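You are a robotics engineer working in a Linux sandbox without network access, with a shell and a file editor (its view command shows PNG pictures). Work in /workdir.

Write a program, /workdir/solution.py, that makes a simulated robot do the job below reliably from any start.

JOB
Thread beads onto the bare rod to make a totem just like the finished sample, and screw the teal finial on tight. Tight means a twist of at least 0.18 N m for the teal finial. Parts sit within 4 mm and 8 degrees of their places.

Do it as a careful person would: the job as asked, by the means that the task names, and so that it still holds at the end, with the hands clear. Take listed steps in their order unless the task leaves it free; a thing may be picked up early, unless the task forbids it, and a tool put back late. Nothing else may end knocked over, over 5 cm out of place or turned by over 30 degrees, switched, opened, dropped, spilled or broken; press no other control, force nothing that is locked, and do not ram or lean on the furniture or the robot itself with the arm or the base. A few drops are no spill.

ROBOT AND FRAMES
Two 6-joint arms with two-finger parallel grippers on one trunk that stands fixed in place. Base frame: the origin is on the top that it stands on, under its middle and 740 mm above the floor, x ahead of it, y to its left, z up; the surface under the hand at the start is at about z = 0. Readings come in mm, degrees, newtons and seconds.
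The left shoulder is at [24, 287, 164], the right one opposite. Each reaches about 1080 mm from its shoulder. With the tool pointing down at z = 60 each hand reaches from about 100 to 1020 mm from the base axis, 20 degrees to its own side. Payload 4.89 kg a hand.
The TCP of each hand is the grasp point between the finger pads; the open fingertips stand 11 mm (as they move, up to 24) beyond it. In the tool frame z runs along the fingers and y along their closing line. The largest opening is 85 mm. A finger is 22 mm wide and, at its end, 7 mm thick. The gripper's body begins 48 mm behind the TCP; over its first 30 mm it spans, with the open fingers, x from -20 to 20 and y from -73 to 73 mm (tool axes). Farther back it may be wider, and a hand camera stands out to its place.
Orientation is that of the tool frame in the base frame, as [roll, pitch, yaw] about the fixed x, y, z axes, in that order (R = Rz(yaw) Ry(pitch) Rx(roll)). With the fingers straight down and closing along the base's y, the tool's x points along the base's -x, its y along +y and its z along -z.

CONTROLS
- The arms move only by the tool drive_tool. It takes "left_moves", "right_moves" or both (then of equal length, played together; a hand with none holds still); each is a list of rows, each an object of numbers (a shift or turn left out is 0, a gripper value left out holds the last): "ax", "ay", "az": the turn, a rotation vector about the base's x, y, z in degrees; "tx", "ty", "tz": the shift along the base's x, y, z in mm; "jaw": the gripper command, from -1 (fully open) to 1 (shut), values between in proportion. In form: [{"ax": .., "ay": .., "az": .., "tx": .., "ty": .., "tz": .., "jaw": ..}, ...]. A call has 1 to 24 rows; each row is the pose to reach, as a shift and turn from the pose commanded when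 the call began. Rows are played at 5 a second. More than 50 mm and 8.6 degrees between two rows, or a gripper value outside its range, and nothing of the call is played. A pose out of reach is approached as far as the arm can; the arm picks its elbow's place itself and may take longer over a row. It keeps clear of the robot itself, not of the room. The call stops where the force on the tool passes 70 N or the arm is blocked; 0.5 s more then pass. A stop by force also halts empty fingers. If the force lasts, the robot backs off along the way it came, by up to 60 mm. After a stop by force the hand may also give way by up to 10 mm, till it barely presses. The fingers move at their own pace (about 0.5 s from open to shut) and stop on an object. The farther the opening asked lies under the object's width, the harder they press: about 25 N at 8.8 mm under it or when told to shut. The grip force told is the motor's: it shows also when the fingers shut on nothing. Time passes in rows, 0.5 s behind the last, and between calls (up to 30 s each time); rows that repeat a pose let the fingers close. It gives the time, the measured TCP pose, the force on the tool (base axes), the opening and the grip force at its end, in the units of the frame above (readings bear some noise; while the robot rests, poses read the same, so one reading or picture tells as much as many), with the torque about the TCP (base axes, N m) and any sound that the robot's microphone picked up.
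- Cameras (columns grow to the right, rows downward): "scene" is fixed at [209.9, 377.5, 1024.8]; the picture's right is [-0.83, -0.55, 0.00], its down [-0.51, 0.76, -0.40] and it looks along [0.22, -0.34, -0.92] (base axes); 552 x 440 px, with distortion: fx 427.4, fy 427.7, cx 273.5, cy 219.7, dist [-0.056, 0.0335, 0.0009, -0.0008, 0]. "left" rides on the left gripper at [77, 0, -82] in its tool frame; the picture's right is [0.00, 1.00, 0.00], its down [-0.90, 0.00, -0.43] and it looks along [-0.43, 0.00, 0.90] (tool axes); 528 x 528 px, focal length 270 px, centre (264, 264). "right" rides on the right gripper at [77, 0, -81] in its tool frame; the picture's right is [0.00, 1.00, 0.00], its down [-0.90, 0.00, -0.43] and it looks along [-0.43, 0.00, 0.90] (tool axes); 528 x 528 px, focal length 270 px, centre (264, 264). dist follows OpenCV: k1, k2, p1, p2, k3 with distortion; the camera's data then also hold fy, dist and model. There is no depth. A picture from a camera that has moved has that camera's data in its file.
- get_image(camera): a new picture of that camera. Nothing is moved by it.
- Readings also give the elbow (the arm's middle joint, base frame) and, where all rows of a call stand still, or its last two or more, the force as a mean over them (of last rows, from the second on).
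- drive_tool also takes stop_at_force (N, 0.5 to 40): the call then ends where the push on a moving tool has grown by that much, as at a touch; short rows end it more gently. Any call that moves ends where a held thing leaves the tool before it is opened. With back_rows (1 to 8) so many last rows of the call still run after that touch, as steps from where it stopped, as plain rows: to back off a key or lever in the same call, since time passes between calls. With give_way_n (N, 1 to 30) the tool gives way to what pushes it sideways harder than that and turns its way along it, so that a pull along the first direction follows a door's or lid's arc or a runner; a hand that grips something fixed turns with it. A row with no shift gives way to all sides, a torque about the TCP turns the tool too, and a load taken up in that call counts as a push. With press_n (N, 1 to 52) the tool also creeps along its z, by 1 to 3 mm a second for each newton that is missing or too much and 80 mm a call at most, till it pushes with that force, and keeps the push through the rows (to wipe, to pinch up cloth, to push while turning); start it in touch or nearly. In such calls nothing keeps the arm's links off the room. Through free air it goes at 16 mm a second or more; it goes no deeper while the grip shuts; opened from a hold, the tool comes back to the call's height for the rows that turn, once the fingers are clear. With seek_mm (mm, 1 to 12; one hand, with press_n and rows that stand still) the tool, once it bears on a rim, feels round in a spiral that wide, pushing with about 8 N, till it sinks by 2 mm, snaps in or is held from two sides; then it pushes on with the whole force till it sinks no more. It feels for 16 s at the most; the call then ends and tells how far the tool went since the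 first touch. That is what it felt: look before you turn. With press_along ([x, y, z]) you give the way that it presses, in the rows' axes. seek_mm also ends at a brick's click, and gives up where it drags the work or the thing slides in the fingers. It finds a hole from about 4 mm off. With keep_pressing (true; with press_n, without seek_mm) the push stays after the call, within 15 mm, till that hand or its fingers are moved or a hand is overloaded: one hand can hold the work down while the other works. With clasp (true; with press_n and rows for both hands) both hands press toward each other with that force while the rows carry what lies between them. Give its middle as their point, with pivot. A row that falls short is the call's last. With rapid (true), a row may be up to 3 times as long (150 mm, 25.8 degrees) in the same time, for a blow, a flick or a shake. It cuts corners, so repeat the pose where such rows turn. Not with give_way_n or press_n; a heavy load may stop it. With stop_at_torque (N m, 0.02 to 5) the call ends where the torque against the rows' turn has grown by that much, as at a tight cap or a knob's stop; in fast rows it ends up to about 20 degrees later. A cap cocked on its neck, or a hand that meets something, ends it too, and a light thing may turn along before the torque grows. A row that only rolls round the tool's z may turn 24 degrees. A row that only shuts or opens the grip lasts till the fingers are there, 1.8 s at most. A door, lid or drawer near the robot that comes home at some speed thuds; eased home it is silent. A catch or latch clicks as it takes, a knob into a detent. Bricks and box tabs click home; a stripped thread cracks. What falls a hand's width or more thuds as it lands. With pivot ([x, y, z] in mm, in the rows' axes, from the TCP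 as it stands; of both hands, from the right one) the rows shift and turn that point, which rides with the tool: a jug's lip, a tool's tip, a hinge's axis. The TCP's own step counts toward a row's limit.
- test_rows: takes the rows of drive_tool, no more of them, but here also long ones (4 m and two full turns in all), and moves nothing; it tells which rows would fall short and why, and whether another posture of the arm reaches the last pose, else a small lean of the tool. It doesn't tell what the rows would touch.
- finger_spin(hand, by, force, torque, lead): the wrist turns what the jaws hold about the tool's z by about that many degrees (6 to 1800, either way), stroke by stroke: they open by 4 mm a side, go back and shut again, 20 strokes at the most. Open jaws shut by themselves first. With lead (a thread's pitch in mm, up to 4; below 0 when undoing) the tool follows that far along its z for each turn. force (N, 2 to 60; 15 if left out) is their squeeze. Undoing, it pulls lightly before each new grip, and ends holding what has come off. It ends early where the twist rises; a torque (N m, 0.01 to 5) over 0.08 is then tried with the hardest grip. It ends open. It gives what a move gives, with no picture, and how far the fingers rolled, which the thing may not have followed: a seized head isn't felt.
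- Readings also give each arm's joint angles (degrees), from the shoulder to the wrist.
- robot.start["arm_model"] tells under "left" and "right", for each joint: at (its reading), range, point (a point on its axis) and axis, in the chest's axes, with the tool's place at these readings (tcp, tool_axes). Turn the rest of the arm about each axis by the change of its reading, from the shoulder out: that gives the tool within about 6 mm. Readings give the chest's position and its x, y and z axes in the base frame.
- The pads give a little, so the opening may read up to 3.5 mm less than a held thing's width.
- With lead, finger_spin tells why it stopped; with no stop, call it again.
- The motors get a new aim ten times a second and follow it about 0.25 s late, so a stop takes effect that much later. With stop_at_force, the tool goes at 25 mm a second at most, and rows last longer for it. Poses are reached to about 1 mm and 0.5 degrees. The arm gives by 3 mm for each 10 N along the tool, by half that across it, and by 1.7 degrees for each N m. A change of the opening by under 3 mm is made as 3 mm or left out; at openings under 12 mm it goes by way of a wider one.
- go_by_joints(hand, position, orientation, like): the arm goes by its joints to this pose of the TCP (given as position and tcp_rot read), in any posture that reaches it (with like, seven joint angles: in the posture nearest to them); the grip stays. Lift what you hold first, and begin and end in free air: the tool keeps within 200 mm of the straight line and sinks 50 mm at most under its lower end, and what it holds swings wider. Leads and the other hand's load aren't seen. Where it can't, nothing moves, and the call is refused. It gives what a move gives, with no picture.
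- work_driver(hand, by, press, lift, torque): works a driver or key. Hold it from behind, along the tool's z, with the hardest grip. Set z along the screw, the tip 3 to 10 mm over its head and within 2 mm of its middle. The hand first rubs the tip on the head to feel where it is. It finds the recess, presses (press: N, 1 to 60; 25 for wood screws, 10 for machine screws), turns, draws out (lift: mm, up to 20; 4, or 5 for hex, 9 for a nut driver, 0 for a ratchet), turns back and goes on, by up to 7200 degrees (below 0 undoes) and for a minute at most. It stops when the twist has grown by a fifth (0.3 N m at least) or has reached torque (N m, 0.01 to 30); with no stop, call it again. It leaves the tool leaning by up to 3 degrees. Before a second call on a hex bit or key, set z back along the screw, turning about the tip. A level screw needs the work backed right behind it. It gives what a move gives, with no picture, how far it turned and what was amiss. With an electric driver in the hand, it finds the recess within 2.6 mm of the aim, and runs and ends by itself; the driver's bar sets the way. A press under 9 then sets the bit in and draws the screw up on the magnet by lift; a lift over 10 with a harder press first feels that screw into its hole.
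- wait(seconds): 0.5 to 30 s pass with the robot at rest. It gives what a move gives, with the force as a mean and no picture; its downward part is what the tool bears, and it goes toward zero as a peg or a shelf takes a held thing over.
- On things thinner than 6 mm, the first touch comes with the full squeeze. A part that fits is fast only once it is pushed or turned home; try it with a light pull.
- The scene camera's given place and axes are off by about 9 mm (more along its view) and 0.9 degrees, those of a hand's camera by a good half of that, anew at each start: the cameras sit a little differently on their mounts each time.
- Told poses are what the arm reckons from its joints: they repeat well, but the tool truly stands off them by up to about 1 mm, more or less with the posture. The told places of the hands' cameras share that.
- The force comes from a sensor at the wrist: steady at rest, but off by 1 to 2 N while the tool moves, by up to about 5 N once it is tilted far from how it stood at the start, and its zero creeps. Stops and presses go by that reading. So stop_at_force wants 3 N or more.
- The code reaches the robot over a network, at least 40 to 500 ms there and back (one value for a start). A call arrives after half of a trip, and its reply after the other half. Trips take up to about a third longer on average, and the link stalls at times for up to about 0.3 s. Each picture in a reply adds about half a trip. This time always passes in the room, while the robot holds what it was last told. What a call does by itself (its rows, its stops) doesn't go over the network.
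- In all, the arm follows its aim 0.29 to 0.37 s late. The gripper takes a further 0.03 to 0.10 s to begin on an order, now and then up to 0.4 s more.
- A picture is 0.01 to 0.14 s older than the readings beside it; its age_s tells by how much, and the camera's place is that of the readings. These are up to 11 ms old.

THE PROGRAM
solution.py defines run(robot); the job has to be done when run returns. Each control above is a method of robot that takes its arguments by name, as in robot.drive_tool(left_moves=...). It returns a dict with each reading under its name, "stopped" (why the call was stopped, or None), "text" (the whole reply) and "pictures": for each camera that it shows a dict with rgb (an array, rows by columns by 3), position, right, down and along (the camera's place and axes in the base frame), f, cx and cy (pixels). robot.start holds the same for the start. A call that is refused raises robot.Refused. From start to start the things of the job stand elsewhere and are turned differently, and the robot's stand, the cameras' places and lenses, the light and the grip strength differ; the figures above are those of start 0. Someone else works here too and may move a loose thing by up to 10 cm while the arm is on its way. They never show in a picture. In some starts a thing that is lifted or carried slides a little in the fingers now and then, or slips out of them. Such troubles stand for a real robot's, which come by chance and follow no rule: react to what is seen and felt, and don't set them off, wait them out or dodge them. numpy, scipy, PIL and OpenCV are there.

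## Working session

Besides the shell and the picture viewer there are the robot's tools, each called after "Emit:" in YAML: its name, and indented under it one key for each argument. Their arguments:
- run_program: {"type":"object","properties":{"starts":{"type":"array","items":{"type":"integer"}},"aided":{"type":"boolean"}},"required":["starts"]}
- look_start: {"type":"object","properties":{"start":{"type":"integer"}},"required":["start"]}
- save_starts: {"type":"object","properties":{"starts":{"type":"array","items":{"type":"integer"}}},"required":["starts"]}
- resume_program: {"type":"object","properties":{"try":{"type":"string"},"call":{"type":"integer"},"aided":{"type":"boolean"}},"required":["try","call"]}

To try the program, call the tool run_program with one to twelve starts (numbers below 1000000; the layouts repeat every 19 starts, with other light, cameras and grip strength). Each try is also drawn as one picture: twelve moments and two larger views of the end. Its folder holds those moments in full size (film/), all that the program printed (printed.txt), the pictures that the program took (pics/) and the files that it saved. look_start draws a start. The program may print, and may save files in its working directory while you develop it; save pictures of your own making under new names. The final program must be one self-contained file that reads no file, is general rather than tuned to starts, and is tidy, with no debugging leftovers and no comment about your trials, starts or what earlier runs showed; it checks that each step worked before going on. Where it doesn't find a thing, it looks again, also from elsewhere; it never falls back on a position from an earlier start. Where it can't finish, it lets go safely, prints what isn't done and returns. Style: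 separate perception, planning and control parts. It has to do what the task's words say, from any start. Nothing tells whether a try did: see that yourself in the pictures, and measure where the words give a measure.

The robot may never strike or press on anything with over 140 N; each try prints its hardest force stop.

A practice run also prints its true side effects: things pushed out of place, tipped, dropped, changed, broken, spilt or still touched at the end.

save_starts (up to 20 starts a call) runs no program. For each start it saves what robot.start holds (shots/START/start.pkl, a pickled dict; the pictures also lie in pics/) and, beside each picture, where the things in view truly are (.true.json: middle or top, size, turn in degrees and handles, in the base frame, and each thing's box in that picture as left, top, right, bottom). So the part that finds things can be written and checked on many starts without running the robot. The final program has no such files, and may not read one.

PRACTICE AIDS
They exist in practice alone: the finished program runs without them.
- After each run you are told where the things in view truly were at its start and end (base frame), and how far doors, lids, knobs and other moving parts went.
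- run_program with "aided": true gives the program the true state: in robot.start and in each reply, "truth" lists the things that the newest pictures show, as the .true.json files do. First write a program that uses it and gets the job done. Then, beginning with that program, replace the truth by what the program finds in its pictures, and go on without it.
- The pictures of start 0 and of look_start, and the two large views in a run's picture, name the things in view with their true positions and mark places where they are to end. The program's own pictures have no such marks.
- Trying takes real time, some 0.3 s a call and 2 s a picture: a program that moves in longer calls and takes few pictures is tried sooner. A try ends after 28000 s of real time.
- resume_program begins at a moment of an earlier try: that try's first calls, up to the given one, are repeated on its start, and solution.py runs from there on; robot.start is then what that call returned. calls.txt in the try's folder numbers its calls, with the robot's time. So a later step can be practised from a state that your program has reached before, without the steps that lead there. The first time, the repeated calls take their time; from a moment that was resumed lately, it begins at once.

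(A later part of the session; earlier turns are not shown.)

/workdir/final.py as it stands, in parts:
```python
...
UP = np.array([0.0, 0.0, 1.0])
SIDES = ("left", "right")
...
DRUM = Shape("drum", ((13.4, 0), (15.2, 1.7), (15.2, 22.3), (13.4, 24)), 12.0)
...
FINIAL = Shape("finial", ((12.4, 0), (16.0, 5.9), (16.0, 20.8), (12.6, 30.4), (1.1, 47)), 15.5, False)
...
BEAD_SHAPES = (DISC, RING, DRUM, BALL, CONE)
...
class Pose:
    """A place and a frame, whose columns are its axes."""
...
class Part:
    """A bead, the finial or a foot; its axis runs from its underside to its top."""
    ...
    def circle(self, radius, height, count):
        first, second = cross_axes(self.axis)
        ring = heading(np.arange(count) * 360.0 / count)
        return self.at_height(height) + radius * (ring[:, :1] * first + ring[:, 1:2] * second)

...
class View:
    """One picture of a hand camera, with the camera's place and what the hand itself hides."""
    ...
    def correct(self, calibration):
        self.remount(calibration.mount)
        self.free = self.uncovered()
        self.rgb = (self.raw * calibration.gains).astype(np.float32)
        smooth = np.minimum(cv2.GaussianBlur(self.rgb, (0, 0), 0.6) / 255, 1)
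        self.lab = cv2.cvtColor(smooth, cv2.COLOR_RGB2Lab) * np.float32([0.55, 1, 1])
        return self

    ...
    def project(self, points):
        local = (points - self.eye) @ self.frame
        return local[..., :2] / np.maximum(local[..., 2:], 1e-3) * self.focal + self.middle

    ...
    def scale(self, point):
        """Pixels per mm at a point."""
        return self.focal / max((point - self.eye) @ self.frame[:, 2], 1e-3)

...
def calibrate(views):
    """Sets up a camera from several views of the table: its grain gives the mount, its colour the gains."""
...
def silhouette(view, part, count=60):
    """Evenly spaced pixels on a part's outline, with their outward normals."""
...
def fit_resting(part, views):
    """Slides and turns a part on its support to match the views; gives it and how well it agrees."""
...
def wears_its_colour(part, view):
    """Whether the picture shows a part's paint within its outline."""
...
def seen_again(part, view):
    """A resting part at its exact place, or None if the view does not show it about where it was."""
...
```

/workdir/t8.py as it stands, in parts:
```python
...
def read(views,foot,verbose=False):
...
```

```bash
cd /workdir && cat build.py log_tail.py t_dry.py t13.py; ls runs; ls tmp | head -50
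```

```text
import sys
parts=[open(f'src/{n}.py').read().strip('\n') for n in ('a_base','b_perception','c_plan','d_hands','e_job')]
text='\n\n\n'.join(parts)+'\n'
open('final.py','w').write(text)
open('solution.py','w').write(text+(''.join('\n\n'+open(f).read() for f in sys.argv[1:])))
import pickle,time,functools
class Spy:
    """dev wrapper: logs truth (aided) and stores pictures"""
    def __init__(s,robot):
        s.robot=robot; s.start=robot.start; s.Refused=robot.Refused; s.T={t['name']:t for t in robot.start.get('truth',[])}; s.shots=[]; s.n=0; s.last=None
    def __getattr__(s,name):
        f=getattr(s.robot,name)
        def call(**kw):
            r=f(**kw); s.n+=1
            for t in r.get('truth',[]) or []: s.T[t['name']]=t
            if name=='get_image': s.shots.append(dict(cam=kw['camera'],reply=r,last=s.last,n=s.n,tag=TAG[-1][0],name=TAG[-1][1],T=dict(s.T)))
            else:
                s.last={k:v for k,v in r.items() if k not in('pictures','truth')}
                h=[l for l in r['text'].split('\n') if l.startswith('heard')]
                st=r['stopped']
                if h or (st and 'stop_at_force' not in kw) or 'press_n' in kw or name=='finger_spin':
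                    side='left' if 'left_moves' in kw or kw.get('hand')=='left' else 'right'
                    print('      [%d %s]'%(s.n,name),{k:v for k,v in kw.items() if 'moves' not in k and k!='press_along'},str(st)[:170],h,r[side+'_position'])
            return r
        return call
TAG=[('','')]
def true_of(job,name):
    t=job.robot.T.get(name+' bead') or job.robot.T.get(name)
    return t
def wrap(name,after=None,label=None):
    f=getattr(Job,name)
    @functools.wraps(f)
    def g(self,*a):
        TAG.append((name,label(self,*a) if label else TAG[-1][1]))
        try: r=f(self,*a)
        finally: TAG.pop()
        if after: after(self,r,*a)
        return r
    setattr(Job,name,g)
def r1(x): return np.round(x,1).tolist()
def stamp(j): return '[%d t=%.0f]'%(j.robot.n,j.hands.reading['time_s'])
def a_survey(j,r):
    sc=j.scene; T=j.robot.T; print(stamp(j),'survey',len(sc.loose),'foot',r1(sc.foot.centre[:2]),T.get('totem foot',{}).get('centre'),[(p.name,r1(p.centre),round(p.tilt)) for p in sc.loose if p.tilt>0 or not true_of(j,p.name) and T or T and np.linalg.norm(p.centre-true_of(j,p.name)['centre'])>3])
def a_pick(j,side,part,grasps):
    h=j.hands.held[side]; print(stamp(j),'picked',part.name,side,'lean %.0f'%np.degrees(np.arctan2(-h.axis[0],-h.axis[2])),'held',r1(h.centre),'gap',j.hands.gap(side),'grip',j.hands.reading[side+'_grasp_force'])
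_fit_held=fit_held; LASTFIT=[]
def fit_held(held,view):
    r=_fit_held(held,view); LASTFIT[:]=[held,r[0],r[1],view]; return r
def a_slid(j,r,side):
    held,seen,ag,view=LASTFIT; t=true_of(j,held.name); w=[p.carried_by(view.tool) for p in (held,seen)]
    print('    in hand: diff',r1(seen.centre-held.centre),'%.0f deg'%angle_between(seen.axis,held.axis),'agree %.2f'%ag,'SLID' if r else '',*(('| prior err',r1(w[0].centre-t['centre']),'fit err',r1(w[1].centre-t['centre']),'tilt',t['tilt']) if t else ()))
def a_lower(j,r,side,level): print('    lower ->',r if r is None else round(r,1),'F',j.hands.reading[side+'_ft_force'])
def a_on(j,r,kind,side=None):
    t=true_of(j,kind[0]+' '+kind[1].name); print(stamp(j),'on stack',kind[0],kind[1].name,r,*((t['centre'],t['tilt']) if t else ()))
wrap('survey',a_survey); wrap('pick',a_pick,lambda j,p,g:p.name); wrap('has_slid',a_slid,lambda j,s:j.hands.held[s].name); wrap('lower',a_lower); wrap('is_on_stack',a_on,lambda j,k,s=None:k[0]+' '+k[1].name)
wrap('put_down',lambda j,r,s:print(stamp(j),'put down',r1(j.scene.loose[-1].centre),true_of(j,j.scene.loose[-1].name)),lambda j,s:j.hands.held[s].name); wrap('read_sample'); wrap('check_totem')
_look=Job.look_at
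def look_at(j,*a):
    v=_look(j,*a); print('    look from',r1(v.eye),'at',r1(a[0])); return v
Job.look_at=look_at
_read=read_totem
def read_totem(views,foot):
    r=_read(views,foot); print('    read',[(round(s),len(k)) for s,k in r]); return r
_twist=Hands.twist
def twist(h,side):
    r=_twist(h,side); print('%.2f'%r,end=' '); return r
Hands.twist=twist
_run=run
def run(robot):
    spy=Spy(robot)
    try: _run(spy)
    finally:
        print('calls',spy.n,'time',spy.last and spy.last['time_s']); pickle.dump(spy.shots,open('shots.pkl','wb'))
# offline: plan the whole job from perceived scenes
import numpy as np; np.set_printoptions(suppress=True,linewidth=200)
import pickle,sys,time,glob,os
exec(open('final.py').read())
SH={s.name:s for s in BEAD_SHAPES+(FINIAL,)}
TRUE='blue disc,white ring,red drum,green cone,yellow ball,white disc,black ring,green drum,orange cone,blue ball,yellow disc,red ring,teal finial'.split(',')
KINDS=tuple((n.split()[0],SH[n.split()[1]]) for n in TRUE)
def load_views(run):
    S=[s for s in pickle.load(open(run+'/shots.pkl','rb')) if s['cam']!='scene' and s['tag']=='survey'][:14]; V=[]
    for s in S:
        h=s['cam']; L=s['last']
        V.append(View(s['reply']['pictures'][h],Pose(np.array(L[h+'_position'],float),Rotation.from_euler('xyz',L[h+'_tcp_rot'],degrees=True).as_matrix()),L[h+'_finger_gap']))
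    cal={h:calibrate([v for v,s in zip(V,S) if s['cam']==h]) for h in SIDES}
    return [v.correct(cal[s['cam']]) for v,s in zip(V,S)]
def scene_of(run):
    f='tmp/scene_'+os.path.basename(run)+'.pkl'
    if not os.path.exists(f):
        V=load_views(run); sc=Scene(); sc.board=find_board(V)
        sc.foot=find_foot(V,12.,lambda p:sc.board.level(p)>0)
        sc.sample=find_foot(V,35.,lambda p:np.linalg.norm((p-sc.foot.centre)[...,:2],axis=-1)>130)
        sc.heaps,finds=find_loose_things(V,sc); sc.loose=name_parts(finds,KINDS)
        pickle.dump((vars(sc.board),sc.foot.centre,sc.sample.centre,vars(sc.heaps),[(p.colour,p.shape.name,p.centre,p.axis) for p in sc.loose]),open(f,'wb'))
    b,fo,sa,he,lo=pickle.load(open(f,'rb'))
    return Scene(Board(**b),Part('brown',FOOT,fo,UP),Part('brown',FOOT,sa,UP),Heaps(**he),[Part(c,SH[s],p,a) for c,s,p,a in lo])
class Fake:
    class Refused(Exception): pass
    def __init__(s,n):
        s.start=pickle.load(open(f'shots/{n%19}/start.pkl','rb')); s.r=dict(s.start); s.rows=0
        s.A={h:Arm(s.start['arm_model'][h],np.array(s.start['chest position'])) for h in SIDES}
    def wait(s,seconds): return s.r
    def drive_tool(s,left_moves=None,right_moves=None,**kw):
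        h='left' if left_moves else 'right'; rows=left_moves or right_moves; r=rows[-1]; s.r=dict(s.r); s.rows+=len(rows)
        p=np.array(s.r[h+'_position'])+[r['tx'],r['ty'],r['tz']]; R=turn([r['ax'],r['ay'],r['az']])@Rotation.from_euler('xyz',s.r[h+'_tcp_rot'],degrees=True).as_matrix()
        q=s.A[h].solve(p[None],R[None])[0][0]
        s.r[h+'_position']=p; s.r[h+'_tcp_rot']=Rotation.from_matrix(R).as_euler('xyz',degrees=True); s.r[h+'_joint angles']=np.insert(q,2,0); s.r[h+'_finger_gap']=50; s.r['stopped']=None
        return s.r
Hands.holds=lambda *a:True
class V0: eye=np.zeros(3)
def snap(j,side):
    v=V0(); p=j.hands.pose(side); v.eye=p.place+p.frame@LENS; return v
Job.snap=snap; Job.has_slid=lambda *a:False; seen_again=lambda p,v:replace(p)
def lower(j,side,level):
    j.hands.shift(side,(level-j.hands.load(side).at_height(0)[2])*UP); return 0.
Job.lower=lower; Job.spin_down=lambda *a:None; Job.tighten=lambda *a:.3
_pick=Job.pick
def pick(j,part,g):
    side=_pick(j,part,g); h=j.hands.held[side]; print('%s%s:%s%.0f'%(part.name.replace(' ','_'),'(%.0f)'%part.tilt if part.tilt else '',side[0],np.degrees(np.arctan2(-h.axis[0],-h.axis[2]))),end=' '); return side
Job.pick=pick
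def dry(n,sc):
    j=Job(Fake(n)); j.get_ready(); vars(j.scene).update(vars(sc)); j.pattern=KINDS; t=time.time()
    print('==',n,'looks',[np.round(j.look_at(sc.sample.at_height(h),235.,84.).eye-sc.sample.at_height(h)).astype(int).tolist() for h in (75,160,250)])
    try:
        for k in KINDS[:-1]: j.thread_bead(k)
        j.screw_on_finial()
        print('   looks',[np.round(j.look_at(sc.foot.at_height(h),235.,84.).eye-sc.foot.at_height(h)).astype(int).tolist() for h in (75,160,250)]); j.park()
    except Trouble as e: print('\n   TROUBLE',e)
    print('   %.0fs rows'%(time.time()-t),j.robot.rows)
if __name__=='__main__':
    for run in sys.argv[1:] or sorted(glob.glob('runs/011_*')): dry(int(run.split('start')[1]),scene_of(run))
from t_dry import *
for n,names in ((27,('red drum','blue ball')),(29,('teal finial',))):
    sc=scene_of(f'runs/011_start{n}'); j=Job(Fake(n)); j.get_ready(); vars(j.scene).update(vars(sc)); P=j.planner
    print(n,sc.board,sc.foot.centre,sc.sample.centre)
    if n==29: j.scene.stack=list(KINDS[:-1]); j.scene.loose=[p for p in sc.loose if p.kind not in KINDS[:-1]]
    for p in j.scene.loose:
        if p.name in names or n==29: print(p.name,np.round(p.centre),np.round(p.axis,2))
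    for name in names:
        p=next(p for p in sc.loose if p.name==name)
        G=P.grasps(p,SHIFTING_LEANS); print(name,len(G),[(g.side,round(np.degrees(np.arctan2(-g.held.axis[0],-g.held.axis[2]))),np.round(g.pose.frame[:,2],1).tolist()) for g in G[:8]])
        G=P.grasps(p,tuple(range(-90,91,5))); print(name,len(G),[(g.side,round(np.degrees(np.arctan2(-g.held.axis[0],-g.held.axis[2]))),np.round(g.pose.frame[:,2],1).tolist()) for g in G[:12]])
002_start0
003_start0
004_start0
005_start12
005_start4
006_start12
006_start4
007_start23
007_start31
008_start23
009_start23
010_start23
011_start19
011_start21
011_start22
011_start26
011_start27
011_start29
011_start30
011_start37
a.png
b.png
b_old.py
cal.pkl
cal_007_start23.pkl
cal_007_start31.pkl
cal_011_start19.pkl
cal_011_start21.pkl
cal_011_start22.pkl
cal_011_start26.pkl
cal_011_start27.pkl
cal_011_start29.pkl
cal_011_start30.pkl
cal_011_start37.pkl
dbg.py
scene_011_start19.pkl
scene_011_start21.pkl
scene_011_start22.pkl
scene_011_start26.pkl
scene_011_start27.pkl
scene_011_start29.pkl
scene_011_start30.pkl
scene_011_start37.pkl
shots
shots.pkl
solution.py
```

Emit:
run_program:
  starts: [19,26]
  aided: true

```text
start 19: the program ran to its end; ended at 868 s after 318 calls; force stops 0; side effects: none; picture: runs/012_start19/film.png
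truly, at the start (base frame, mm): totem foot middle [334.0, 23.0, 155.0], turned -89.0 degrees; blue disc bead middle [469.0, -1.0, 20.0], turned 29.0 degrees; white ring bead middle [449.0, -105.0, 19.0], turned -53.0 degrees; red drum bead middle [160.0, -65.0, 17.0], turned -24.0 degrees; green cone bead middle [241.0, -333.0, 24.0], turned -90.0 degrees; yellow ball bead middle [376.0, 388.0, 26.0], turned 41.0 degrees; white disc bead middle [299.0, -115.0, 20.0], turned 75.0 degrees; black ring bead middle [413.0, 162.0, 19.0], turned 96.0 degrees; green drum bead middle [407.0, -181.0, 24.0], turned 48.0 degrees; orange cone bead middle [417.0, 232.0, 24.0], turned -11.0 degrees; blue ball bead middle [134.0, 21.0, 14.0], turned 5.0 degrees; yellow disc bead middle [332.0, 148.0, 20.0], turned -89.0 degrees; red ring bead middle [428.0, -323.0, 19.0], turned -160.0 degrees; teal finial middle [338.0, -192.0, 36.0], turned 91.0 degrees; finished sample totem middle [597.0, -199.0, 177.0], turned -98.0 degrees; bead board middle [334.0, 23.0, 6.0], turned -89.0 degrees
truly, at the end (base frame, mm): totem foot middle [334.0, 23.0, 155.0], turned -90.0 degrees; blue disc bead middle [335.0, 24.0, 51.0], turned -62.0 degrees; white ring bead middle [335.0, 24.0, 66.0], turned -104.0 degrees; red drum bead middle [335.0, 24.0, 85.0], turned 24.0 degrees; green cone bead middle [333.0, 22.0, 109.0], turned 138.0 degrees; yellow ball bead middle [335.0, 23.0, 135.0], turned 128.0 degrees; white disc bead middle [334.0, 24.0, 156.0], turned 74.0 degrees; black ring bead middle [335.0, 24.0, 170.0], turned 63.0 degrees; green drum bead middle [333.0, 23.0, 189.0], turned -145.0 degrees; orange cone bead middle [335.0, 24.0, 213.0], turned -44.0 degrees; blue ball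 bead middle [334.0, 23.0, 239.0], turned 2.0 degrees; yellow disc bead middle [335.0, 23.0, 261.0], turned -102.0 degrees; red ring bead middle [334.0, 23.0, 275.0], turned -132.0 degrees; teal finial middle [334.0, 23.0, 306.0], turned 16.0 degrees
 True [335.0, 24.0, 214.0] 0
[201 t=492] picked blue ball left lean 39 held [1.4, 0.0, 14.8] gap 38.9 grip 33.1
    in hand: diff [0.4, 0.0, -0.6] 6 deg agree 0.88 SLID | prior err [-1.9, -1.8, -0.0] fit err [-1.4, -1.3, 0.2] tilt 0
    in hand: diff [1.0, 0.0, -1.2] 2 deg agree 0.83  | prior err [-2.2, -1.2, 0.3] fit err [-0.8, -0.4, 0.4] tilt 6
    lower -> 1.7 F [-3.5, -5.5, 1.3]
[212 t=514] on stack blue ball True [334.0, 23.0, 240.0] 0
[219 t=527] picked yellow disc left lean 39 held [5.9, 0.0, 17.3] gap 56.9 grip 33.3
    in hand: diff [0.1, 0.0, -2.1] 0 deg agree 1.00  | prior err [-1.5, -1.1, -0.1] fit err [-0.2, -0.4, 1.5] tilt 0
      [224 drive_tool] {'press_n': 8, 'seek_mm': 5} stopped in row 3 (left hand): it sank and bears again, or is held from two sides; the commanded pose is now the measured one [] [338.3, 25.8, 278.9]
    lower -> 0.1 F [-0.2, -2.8, 1.0]
[230 t=550] on stack yellow disc True [335.0, 24.0, 261.0] 0
[238 t=570] picked red ring right lean 39 held [7.2, 0.0, 18.9] gap 40.0 grip 34.2
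    in hand: diff [-0.6, 0.0, 0.1] 0 deg agree 1.00  | prior err [-0.4, 0.3, 0.3] fit err [-0.7, 0.7, 0.6] tilt 0
    lower -> 0.2 F [-0.1, 0.0, 0.3]
[247 t=588] on stack red ring True [333.0, 23.0, 276.0] 0
[254 t=601] picked teal finial right lean 0 held [-0.2, 0.0, 5.6] gap 32.9 grip 33.9
    in hand: diff [-0.7, 0.0, -0.1] 1 deg agree 0.60  | prior err [0.5, 0.2, -0.4] fit err [-0.2, 0.4, -0.3] tilt 0
    lower -> 0.1 F [3.5, 3.8, -0.9]
      [260 finger_spin] {'hand': 'right', 'by': 720, 'force': 20, 'torque': 0.25, 'lead': 1.25} None [] [334.0, 23.2, 316.3]
      [261 finger_spin] {'hand': 'right', 'by': 720, 'force': 20, 'torque': 0.25, 'lead': 1.25} None [] [333.6, 23.0, 314.0]
      [262 finger_spin] {'hand': 'right', 'by': 720, 'force': 20, 'torque': 0.25, 'lead': 1.25} None [] [334.2, 23.1, 311.2]
      [263 finger_spin] {'hand': 'right', 'by': 720, 'force': 20, 'torque': 0.25, 'lead': 1.25} the twist at the wrist rose to the torque asked for [] [334.3, 22.9, 311.2]
    in hand: diff [-1.4, 0.0, 1.5] 3 deg agree 0.63  | prior err [0.5, -0.1, -0.1] fit err [1.8, 0.2, -1.6] tilt 0
-0.01 -0.01 0.10 0.08 0.11 0.13 0.45 The finial took a twist of 0.46 N m.
    look from [481.5, 200.8, 111.6] at [333.4, 22.8, 87.0]
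    look from [481.5, 201.1, 196.5] at [333.4, 22.8, 172.0]
    look from [481.3, 201.1, 286.5] at [333.4, 22.8, 262.0]
    read [(96, 13), (89, 13), (87, 13), (86, 13), (86, 13)]
The totem matches the sample.
calls 318 time 867.4

start 26: the program ran to its end; ended at 506 s after 254 calls; force stops 0; side effects: none; picture: runs/012_start26/film.png
truly, at the start (base frame, mm): totem foot middle [375.0, 75.0, 155.0], turned -90.0 degrees; blue disc bead middle [475.0, 290.0, 20.0], turned -90.0 degrees; white ring bead middle [443.0, -83.0, 19.0], turned -123.0 degrees; red drum bead middle [186.0, 227.0, 15.0], turned 87.0 degrees; green cone bead middle [190.0, -254.0, 12.0], turned 130.0 degrees; yellow ball bead middle [396.0, 358.0, 26.0], turned 77.0 degrees; white disc bead middle [375.0, -50.0, 20.0], turned -90.0 degrees; black ring bead middle [480.0, 86.0, 19.0], turned -174.0 degrees; green drum bead middle [513.0, -28.0, 24.0], turned -93.0 degrees; orange cone bead middle [378.0, 187.0, 24.0], turned 18.0 degrees; blue ball bead middle [193.0, 111.0, 14.0], turned 125.0 degrees; yellow disc bead middle [508.0, 188.0, 20.0], turned 131.0 degrees; red ring bead middle [372.0, -201.0, 19.0], turned 170.0 degrees; teal finial middle [349.0, -124.0, 26.0], turned -158.0 degrees; finished sample totem middle [647.0, -55.0, 177.0], turned -96.0 degrees; blue drum bead middle [275.0, -140.0, 24.0], turned -90.0 degrees
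truly, at the end (base frame, mm): totem foot middle [375.0, 75.0, 155.0], turned -90.0 degrees; blue disc bead middle [375.0, 74.0, 52.0], turned -130.0 degrees; white ring bead middle [375.0, 74.0, 66.0], turned -103.0 degrees; red drum bead middle [195.0, 225.0, 12.0], turned 63.0 degrees; green cone bead middle [190.0, -254.0, 12.0], turned 130.0 degrees; yellow ball bead middle [396.0, 358.0, 26.0], turned 77.0 degrees; white disc bead middle [375.0, -50.0, 20.0], turned -90.0 degrees; black ring bead middle [480.0, 86.0, 19.0], turned -174.0 degrees; green drum bead middle [513.0, -28.0, 24.0], turned -93.0 degrees; orange cone bead middle [378.0, 187.0, 24.0], turned 18.0 degrees; blue ball bead middle [193.0, 111.0, 14.0], turned 125.0 degrees; yellow disc bead middle [508.0, 188.0, 20.0], turned 131.0 degrees; red ring bead middle [372.0, -201.0, 19.0], turned 170.0 degrees; teal finial middle [349.0, -124.0, 26.0], turned -158.0 degrees
[33 t=54] survey 15 foot [374.8, 74.1] [375.0, 75.0, 155.0] [('teal finial', [348.1, -124.2, 26.3], 109), ('red drum', [185.9, 226.2, 15.2], 90)]
    look from [427.0, -95.1, 135.6] at [647.3, -56.2, 110.0]
    look from [427.7, -95.0, 220.3] at [647.3, -56.2, 195.0]
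    look from [427.5, -94.9, 310.1] at [647.3, -56.2, 285.0]
    read [(100, 13), (92, 13), (91, 13), (90, 13), (89, 13)]
The sample, from the bottom up: blue disc, white ring, red drum, green cone, yellow ball, white disc, black ring, green drum, orange cone, blue ball, yellow disc, red ring, teal finial
[47 t=91] picked blue disc left lean 39 held [7.7, 0.0, 16.0] gap 54.0 grip 33.2
    in hand: diff [-0.2, 0.0, 0.7] 0 deg agree 0.93  | prior err [0.4, -0.1, -0.0] fit err [0.0, -0.5, -0.4] tilt 0
    lower -> -0.0 F [-1.1, 1.6, 0.4]
[57 t=116] on stack blue disc True [375.0, 74.0, 52.0] 0
[65 t=134] picked white ring right lean 39 held [7.5, 0.0, 19.2] gap 39.2 grip 33.2
    in hand: diff [0.7, 0.0, -0.8] 0 deg agree 0.88  | prior err [-0.4, 0.8, 0.3] fit err [0.4, 0.1, 0.5] tilt 0
    lower -> -0.1 F [0.2, -0.1, 0.1]
[74 t=159] on stack white ring True [375.0, 74.0, 66.0] 0
      [82 drive_tool] {} stopped in row 2 (left hand): the held thing left the tool; the commanded pose is now the measured one [] [199.3, 225.1, 87.5]
Trouble: the red drum has left the left hand.
[112 t=224] survey 13 foot [374.9, 73.9] [375.0, 75.0, 155.0] [('teal finial', [348.2, -124.2, 26.2], 111)]
Trouble: the red drum is not where it was seen.
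[146 t=288] survey 13 foot [374.8, 74.0] [375.0, 75.0, 155.0] [('teal finial', [348.1, -124.3, 26.2], 110)]
Trouble: the red drum is not where it was seen.
[180 t=353] survey 13 foot [374.8, 74.0] [375.0, 75.0, 155.0] [('teal finial', [348.2, -124.3, 26.2], 110)]
Trouble: the red drum is not where it was seen.
[214 t=419] survey 13 foot [374.8, 74.0] [375.0, 75.0, 155.0] [('teal finial', [348.1, -124.2, 26.2], 111)]
Trouble: the red drum is not where it was seen.
[248 t=483] survey 13 foot [374.8, 74.0] [375.0, 75.0, 155.0] [('teal finial', [348.1, -124.4, 26.2], 109)]
Trouble: the red drum is not where it was seen.
Stopped: a step failed again and again.
Not done: not threaded: red drum, green cone, yellow ball, white disc, black ring, green drum, orange cone, blue ball, yellow disc, red ring; the finial is not tight.
calls 254 time 506.4
```

View /workdir/runs/012_start19/film.png

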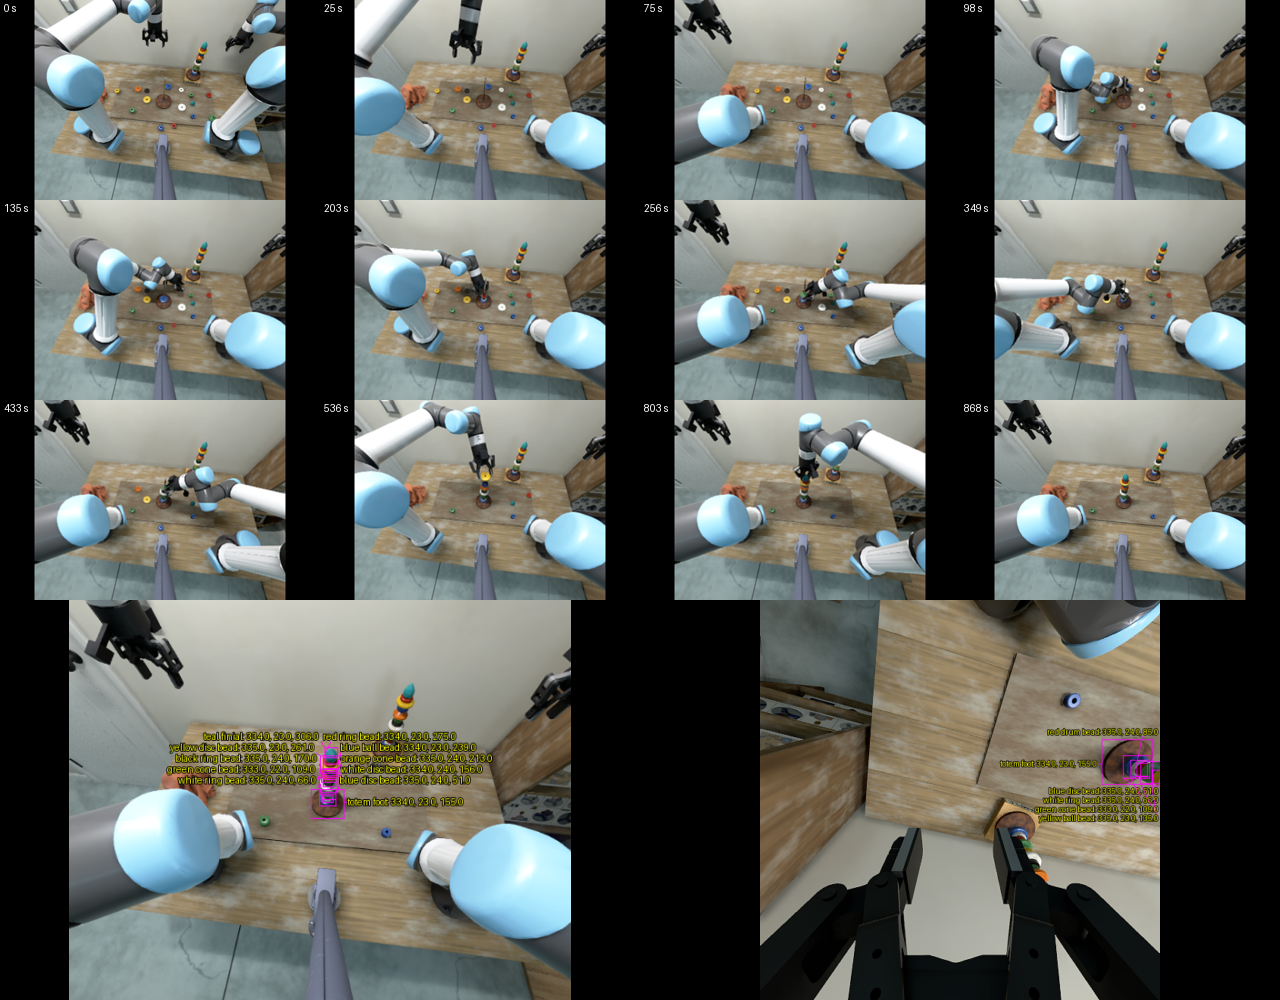

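```bash
cd /workdir; cut -c1-220 runs/012_start19/printed.txt | head -70
```

```text
[33 t=63] survey 15 foot [333.4, 22.8] [334.0, 23.0, 155.0] [('red drum', [159.8, -64.6, 17.5], 30)]
    look from [480.4, 1.4, 133.6] at [597.3, -199.0, 110.0]
    look from [480.3, 1.3, 219.1] at [597.3, -199.0, 195.0]
    look from [480.2, 1.1, 309.0] at [597.3, -199.0, 285.0]
    read [(101, 13), (94, 13), (93, 12), (92, 13), (92, 13)]
The sample, from the bottom up: blue disc, white ring, red drum, green cone, yellow ball, white disc, black ring, green drum, orange cone, blue ball, yellow disc, red ring, teal finial
[47 t=100] picked blue disc left lean 39 held [6.9, 0.0, 15.9] gap 55.6 grip 33.4
    in hand: diff [-0.4, 0.0, -1.5] 0 deg agree 0.98  | prior err [-2.0, -1.2, -0.6] fit err [-1.5, -0.8, 0.8] tilt 0
    lower -> -0.3 F [0.1, -2.5, 0.8]
[57 t=130] on stack blue disc True [334.0, 24.0, 52.0] 0
[64 t=143] picked white ring left lean 39 held [7.0, 0.0, 19.7] gap 37.9 grip 33.2
    in hand: diff [0.6, 0.0, -2.2] 0 deg agree 0.87  | prior err [-1.6, -1.1, 0.2] fit err [-0.2, 0.1, 1.6] tilt 0
    lower -> 0.0 F [0.3, -3.2, 1.0]
[73 t=169] on stack white ring True [335.0, 24.0, 66.0] 0
[80 t=184] picked red drum left lean 39 held [2.7, 0.0, 17.1] gap 30.8 grip 33.6
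    in hand: diff [-0.8, 0.0, 0.5] 2 deg agree 0.67  | prior err [-1.4, -0.8, 1.0] fit err [-2.2, -1.4, 1.2] tilt 2
    lower -> 1.1 F [0.0, -2.6, 1.0]
[89 t=210] on stack red drum True [334.0, 24.0, 85.0] 0
[98 t=232] picked green cone right lean 39 held [4.0, 0.0, 13.9] gap 49.9 grip 33.6
    in hand: diff [-0.6, 0.0, 0.3] 1 deg agree 0.89  | prior err [-0.3, -0.4, -0.3] fit err [-0.3, 0.3, -0.2] tilt 0
    lower -> 0.1 F [1.0, -0.4, 1.2]
[108 t=264] on stack green cone True [333.0, 22.0, 109.0] 0
[116 t=284] picked yellow ball left lean 39 held [1.7, 0.0, 14.6] gap 39.1 grip 32.8
    in hand: diff [-0.3, 0.0, -1.2] 0 deg agree 0.86  | prior err [-1.6, -0.8, -0.2] fit err [-1.2, -0.4, 0.9] tilt 1
    lower -> 0.1 F [-0.1, -2.6, 1.1]
[126 t=314] on stack yellow ball True [335.0, 23.0, 135.0] 0
[134 t=332] picked white disc left lean 39 held [6.7, 0.0, 15.7] gap 56.9 grip 33.6
    in hand: diff [0.1, 0.0, -2.1] 0 deg agree 0.65  | prior err [0.4, -0.6, 0.1] fit err [-0.5, 0.5, 1.7] tilt 0
    lower -> -0.2 F [1.4, -1.8, 0.7]
[143 t=355] on stack white disc True [333.0, 24.0, 157.0] 0
[150 t=369] picked black ring left lean 39 held [7.3, 0.0, 19.0] gap 39.6 grip 34.0
    in hand: diff [0.5, 0.0, -1.5] 0 deg agree 0.64  | prior err [-1.9, -1.1, 0.5] fit err [-0.9, -0.3, 1.4] tilt 0
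    lower -> 0.3 F [-0.2, -3.2, 0.6]
[159 t=391] on stack black ring True [335.0, 24.0, 171.0] 0
[167 t=412] picked green drum right lean 39 held [2.5, 0.0, 17.6] gap 30.0 grip 33.2
    in hand: diff [-0.5, 0.0, 0.1] 0 deg agree 0.77  | prior err [0.3, 0.9, 0.3] fit err [0.5, 1.3, 0.5] tilt 0
    lower -> -0.1 F [1.9, -0.3, 1.4]
[177 t=438] on stack green drum True [333.0, 23.0, 190.0] 0
[185 t=457] picked orange cone left lean 39 held [3.1, 0.0, 14.5] gap 49.2 grip 33.8
    in hand: diff [0.4, 0.0, -1.0] 1 deg agree 0.97  | prior err [-1.7, -0.6, -0.3] fit err [-1.0, -0.0, 0.2] tilt 0
    lower -> -0.1 F [0.1, -2.8, 1.2]
[194 t=477] on stack orange cone True [335.0, 24.0, 214.0] 0
[201 t=492] picked blue ball left lean 39 held [1.4, 0.0, 14.8] gap 38.9 grip 33.1
    in hand: diff [0.4, 0.0, -0.6] 6 deg agree 0.88 SLID | prior err [-1.9, -1.8, -0.0] fit err [-1.4, -1.3, 0.2] tilt 0
    in hand: diff [1.0, 0.0, -1.2] 2 deg agree 0.83  | prior err [-2.2, -1.2, 0.3] fit err [-0.8, -0.4, 0.4] tilt 6
    lower -> 1.7 F [-3.5, -5.5, 1.3]
[212 t=514] on stack blue ball True [334.0, 23.0, 240.0] 0
[219 t=527] picked yellow disc left lean 39 held [5.9, 0.0, 17.3] gap 56.9 grip 33.3
    in hand: diff [0.1, 0.0, -2.1] 0 deg agree 1.00  | prior err [-1.5, -1.1, -0.1] fit err [-0.2, -0.4, 1.5] tilt 0
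      [224 drive_tool] {'press_n': 8, 'seek_mm': 5} stopped in row 3 (left hand): it sank and bears again, or is held from two sides; the commanded pose is now the measured one [] [338.3, 25.8, 278.9]
    lower -> 0.1 F [-0.2, -2.8, 1.0]
[230 t=550] on stack yellow disc True [335.0, 24.0, 261.0] 0
[238 t=570] picked red ring right lean 39 held [7.2, 0.0, 18.9] gap 40.0 grip 34.2
    in hand: diff [-0.6, 0.0, 0.1] 0 deg agree 1.00  | prior err [-0.4, 0.3, 0.3] fit err [-0.7, 0.7, 0.6] tilt 0
    lower -> 0.2 F [-0.1, 0.0, 0.3]
[247 t=588] on stack red ring True [333.0, 23.0, 276.0] 0
[254 t=601] picked teal finial right lean 0 held [-0.2, 0.0, 5.6] gap 32.9 grip 33.9
    in hand: diff [-0.7, 0.0, -0.1] 1 deg agree 0.60  | prior err [0.5, 0.2, -0.4] fit err [-0.2, 0.4, -0.3] tilt 0
    lower -> 0.1 F [3.5, 3.8, -0.9]
      [260 finger_spin] {'hand': 'right', 'by': 720, 'force': 20, 'torque': 0.25, 'lead': 1.25} None [] [334.0, 23.2, 316.3]
      [261 finger_spin] {'hand': 'right', 'by': 720, 'force': 20, 'torque': 0.25, 'lead': 1.25} None [] [333.6, 23.0, 314.0]
      [262 finger_spin] {'hand': 'right', 'by': 720, 'force': 20, 'torque': 0.25, 'lead': 1.25} None [] [334.2, 23.1, 311.2]
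      [263 finger_spin] {'hand': 'right', 'by': 720, 'force': 20, 'torque': 0.25, 'lead': 1.25} the twist at the wrist rose to the torque asked for [] [334.3, 22.9, 311.2]
    in hand: diff [-1.4, 0.0, 1.5] 3 deg agree 0.63  | prior err [0.5, -0.1, -0.1] fit err [1.8, 0.2, -1.6] tilt 0
-0.01 -0.01 0.10 0.08 0.11 0.13 0.45 The finial took a twist of 0.46 N m.
    look from [481.5, 200.8, 111.6] at [333.4, 22.8, 87.0]
    look from [481.5, 201.1, 196.5] at [333.4, 22.8, 172.0]
    look from [481.3, 201.1, 286.5] at [333.4, 22.8, 262.0]
    read [(96, 13), (89, 13), (87, 13), (86, 13), (86, 13)]
The totem matches the sample.
```

```bash
cd /workdir && cat > t16.py <<'E'
import numpy as np; np.set_printoptions(suppress=True,linewidth=200,precision=2)
import pickle,sys
exec(open('final.py').read())
SH={s.name:s for s in BEAD_SHAPES+(FINIAL,)}
def view_of(s):
    h=s['cam']; L=s['last']
    return View(s['reply']['pictures'][h],Pose(np.array(L[h+'_position'],float),Rotation.from_euler('xyz',L[h+'_tcp_rot'],degrees=True).as_matrix()),L[h+'_finger_gap'])
def load(run):
    S=pickle.load(open(run+'/shots.pkl','rb')); V=[view_of(s) for s in S]
    first=[i for i,s in enumerate(S) if s['tag']=='survey'][:14]
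    cal={h:calibrate([V[i] for i in first if S[i]['cam']==h]) for h in SIDES}
    for s,v in zip(S,V): s['view']=v.correct(cal[s['cam']])
    return S
def crop(v,c,parts=(),half=45,size=360):
    p=v.project(np.asarray(c,float)); r=half*v.scale(np.asarray(c,float)); k=size/(2*r)
    M=np.array([[k,0,size/2-k*p[0]],[0,k,size/2-k*p[1]]])
    im=cv2.warpAffine(np.clip(v.rgb,0,255).astype(np.uint8),M,(size,size),flags=cv2.INTER_CUBIC)
    for q,col in zip(parts,((0,255,0),(255,0,255),(0,255,255))):
        if q is None: continue
        px=silhouette(v,q)[0]@M[:,:2].T+M[:,2]
        for x in px: cv2.circle(im,tuple(int(round(a)) for a in x),1,col,-1)
    return im
def sheet(ims,n=4,f='tmp/a.png'):
    ims=list(ims)+[np.zeros_like(ims[0])]*(-len(ims)%n)
    cv2.imwrite(f,np.vstack([np.hstack(ims[i:i+n]) for i in range(0,len(ims),n)])[...,::-1])
if __name__=='__main__':
    S=load('runs/012_start26'); ims=[]
    for s in S:
        if s['tag']=='pick' and s['name']=='red drum':
            t=s['T']['red drum bead']; print(s['n'],s['cam'],t,s['last'][s['cam']+'_position'])
            p=Part('red',DRUM,np.array(t['centre'],float),UP); seen=seen_again(p,s['view']); f,a=fit_resting(p,[s['view']])
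            print('  ',seen and seen.centre,f.centre,a,wears_its_colour(f,s['view']))
            ims.append(crop(s['view'],t['centre'],(p,f)))
    sheet(ims,3)
E
python t16.py; sed -n 76,90p runs/012_start26/calls.txt | cut -c1-200
```

```text
77 left {'name': 'red drum bead', 'centre': [186.0, 227.0, 15.0], 'size': [31.0, 29.0, 24.0], 'yaw': 87.0, 'tilt': 90, 'foot_top_z': [-6.0, 36.0]} [199.3, 224.9, 87.7]
   [186.8  225.77  15.  ] [186.8  225.77  15.  ] 0.3802764509260711 True
116 left {'name': 'red drum bead', 'centre': [195.0, 225.0, 12.0], 'size': [31.0, 29.0, 24.0], 'yaw': 63.0, 'tilt': 0, 'foot_top_z': [0.0, 24.0]} [202.6, 226.7, 87.1]
   None [194.98 225.4   12.  ] 0.7640619421030036 False
150 left {'name': 'red drum bead', 'centre': [195.0, 225.0, 12.0], 'size': [31.0, 29.0, 24.0], 'yaw': 63.0, 'tilt': 0, 'foot_top_z': [0.0, 24.0]} [202.5, 226.9, 87.4]
   None [195.09 225.35  12.  ] 0.7657831991531392 False
184 left {'name': 'red drum bead', 'centre': [195.0, 225.0, 12.0], 'size': [31.0, 29.0, 24.0], 'yaw': 63.0, 'tilt': 0, 'foot_top_z': [0.0, 24.0]} [202.8, 227.2, 87.5]
   None [194.93 225.26  12.  ] 0.7833333333333333 False
218 left {'name': 'red drum bead', 'centre': [195.0, 225.0, 12.0], 'size': [31.0, 29.0, 24.0], 'yaw': 63.0, 'tilt': 0, 'foot_top_z': [0.0, 24.0]} [202.9, 226.5, 87.4]
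   None [195.03 225.3   12.  ] 0.7690778268232263 False
252 left {'name': 'red drum bead', 'centre': [195.0, 225.0, 12.0], 'size': [31.0, 29.0, 24.0], 'yaw': 63.0, 'tilt': 0, 'foot_top_z': [0.0, 24.0]} [202.4, 227.1, 87.3]
   None [194.75 225.35  12.  ] 0.7833333333333333 False
76 168.8 s drive_tool
77 168.9 s get_image
78 170.1 s drive_tool
79 172.6 s drive_tool
80 174.5 s drive_tool
81 175.7 s drive_tool
82 176.9 s drive_tool
83 178.1 s wait
84 181.6 s drive_tool
85 181.7 s get_image
86 185.4 s drive_tool
87 185.5 s get_image
88 188.5 s drive_tool
89 188.7 s get_image
90 190.9 s drive_tool
```

View /workdir/tmp/a.png

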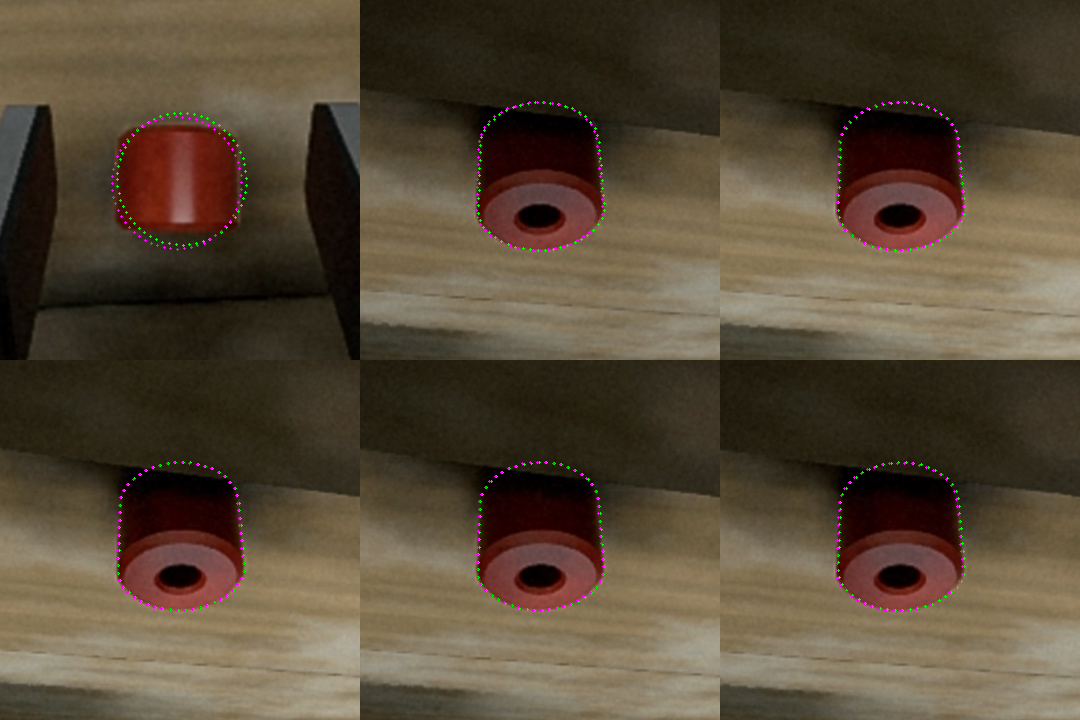

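```bash
cd /workdir && cat fin_tail2.py; sed -n 258,312p runs/012_start19/calls.txt | awk '{printf "%s ",$0} NR%4==0{print ""}'; python - <<'E'
import pickle
S=pickle.load(open('/workdir/runs/012_start19/shots.pkl','rb'))
for s in S[-6:]: print(s['n'],s['tag'],s['T']['teal finial'],s['T']['totem foot'],s['T']['red ring bead']['yaw'])
E
```

```text
def run(robot):
    H=Hands(robot); h='right'; H.opening[h]=0
    def rep(tag):
        L=H.reading; r=robot.get_image(camera=h); T={t['name']:t for t in r['truth']}
        f=T.get('teal finial',{}); g=T.get('totem foot',{})
        print(tag,L[h+'_tcp_rot'][2],'T',L[h+'_wrist_torque'],L[h+'_grasp_force'],'|',f.get('centre'),f.get('yaw'),f.get('tilt'),g.get('centre'),g.get('yaw'))
        if L['stopped'] or 'heard' in L['text']: print('    ',str(L['stopped'])[:200],[l for l in L['text'].split('\n') if not l.startswith(('left','right','chest','time'))])
    H.opening[h]=H.gap(h)
    print(H.joints[h]); p=H.aim[h]; H.line(h,Pose(p.place,turn(170*UP)@p.frame),settle=2); print(H.joints[h])
    H.set_opening(h,0); rep('shut')
    for i in range(22):
        p=H.aim[h]; H.play(h,[Pose(p.place-0.02*UP,turn(-6*UP)@p.frame)]*3); rep('t%d'%i)
258 611.0 s drive_tool 259 612.4 s wait 260 655.4 s finger_spin 261 709.3 s finger_spin 
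262 762.2 s finger_spin 263 777.6 s finger_spin 264 779.8 s drive_tool 265 780.1 s get_image 
266 782.0 s drive_tool 267 784.3 s drive_tool 268 785.6 s wait 269 787.0 s wait 
270 788.3 s wait 271 789.6 s wait 272 790.9 s wait 273 792.3 s wait 
274 793.6 s wait 275 794.9 s wait 276 796.2 s wait 277 797.6 s wait 
278 799.7 s drive_tool 279 801.3 s drive_tool 280 802.7 s wait 281 804.0 s wait 
282 805.3 s wait 283 806.6 s wait 284 808.0 s wait 285 809.5 s drive_tool 
286 810.8 s wait 287 812.2 s wait 288 813.5 s wait 289 814.8 s wait 
290 816.1 s wait 291 817.7 s drive_tool 292 819.0 s wait 293 820.4 s wait 
294 821.7 s wait 295 823.0 s wait 296 824.3 s wait 297 825.9 s drive_tool 
298 827.2 s wait 299 828.5 s wait 300 829.9 s wait 301 831.2 s wait 
302 832.5 s wait 303 834.0 s drive_tool 304 835.4 s wait 305 836.7 s wait 
306 838.1 s wait 307 839.4 s wait 308 840.7 s wait 309 842.2 s drive_tool 
310 844.6 s drive_tool 311 849.1 s drive_tool 312 854.6 s drive_tool 249 pick {'name': 'teal finial', 'centre': [338.0, -192.0, 36.0], 'size': [33.0, 33.0, 47.0], 'yaw': 91.0, 'tilt': 0, 'foot_top_z': [12.0, 59.0]} {'name': 'totem foot', 'centre': [334.0, 23.0, 155.0], 'size': [120.0, 120.0, 286.0], 'yaw': -89.0, 'tilt': 0, 'foot_top_z': [12.0, 298.0]} -130.0
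256 has_slid {'name': 'teal finial', 'centre': [333.0, 22.0, 329.0], 'size': [33.0, 33.0, 47.0], 'yaw': 121.0, 'tilt': 0, 'foot_top_z': [305.0, 352.0]} {'name': 'totem foot', 'centre': [334.0, 23.0, 155.0], 'size': [120.0, 120.0, 286.0], 'yaw': -89.0, 'tilt': 0, 'foot_top_z': [12.0, 298.0]} -130.0
265 has_slid {'name': 'teal finial', 'centre': [334.0, 23.0, 306.0], 'size': [33.0, 33.0, 47.0], 'yaw': 85.0, 'tilt': 0, 'foot_top_z': [282.0, 329.0]} {'name': 'totem foot', 'centre': [334.0, 23.0, 155.0], 'size': [120.0, 120.0, 286.0], 'yaw': -89.0, 'tilt': 0, 'foot_top_z': [12.0, 298.0]} -131.0
313 check_totem {'name': 'teal finial', 'centre': [334.0, 23.0, 306.0], 'size': [33.0, 33.0, 47.0], 'yaw': 16.0, 'tilt': 0, 'foot_top_z': [282.0, 329.0]} {'name': 'totem foot', 'centre': [334.0, 23.0, 155.0], 'size': [120.0, 120.0, 286.0], 'yaw': -90.0, 'tilt': 0, 'foot_top_z': [12.0, 298.0]} -132.0
315 check_totem {'name': 'teal finial', 'centre': [334.0, 23.0, 306.0], 'size': [33.0, 33.0, 47.0], 'yaw': 16.0, 'tilt': 0, 'foot_top_z': [282.0, 329.0]} {'name': 'totem foot', 'centre': [334.0, 23.0, 155.0], 'size': [120.0, 120.0, 286.0], 'yaw': -90.0, 'tilt': 0, 'foot_top_z': [12.0, 298.0]} -132.0
317 check_totem {'name': 'teal finial', 'centre': [334.0, 23.0, 306.0], 'size': [33.0, 33.0, 47.0], 'yaw': 16.0, 'tilt': 0, 'foot_top_z': [282.0, 329.0]} {'name': 'totem foot', 'centre': [334.0, 23.0, 155.0], 'size': [120.0, 120.0, 286.0], 'yaw': -90.0, 'tilt': 0, 'foot_top_z': [12.0, 298.0]} -132.0
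```

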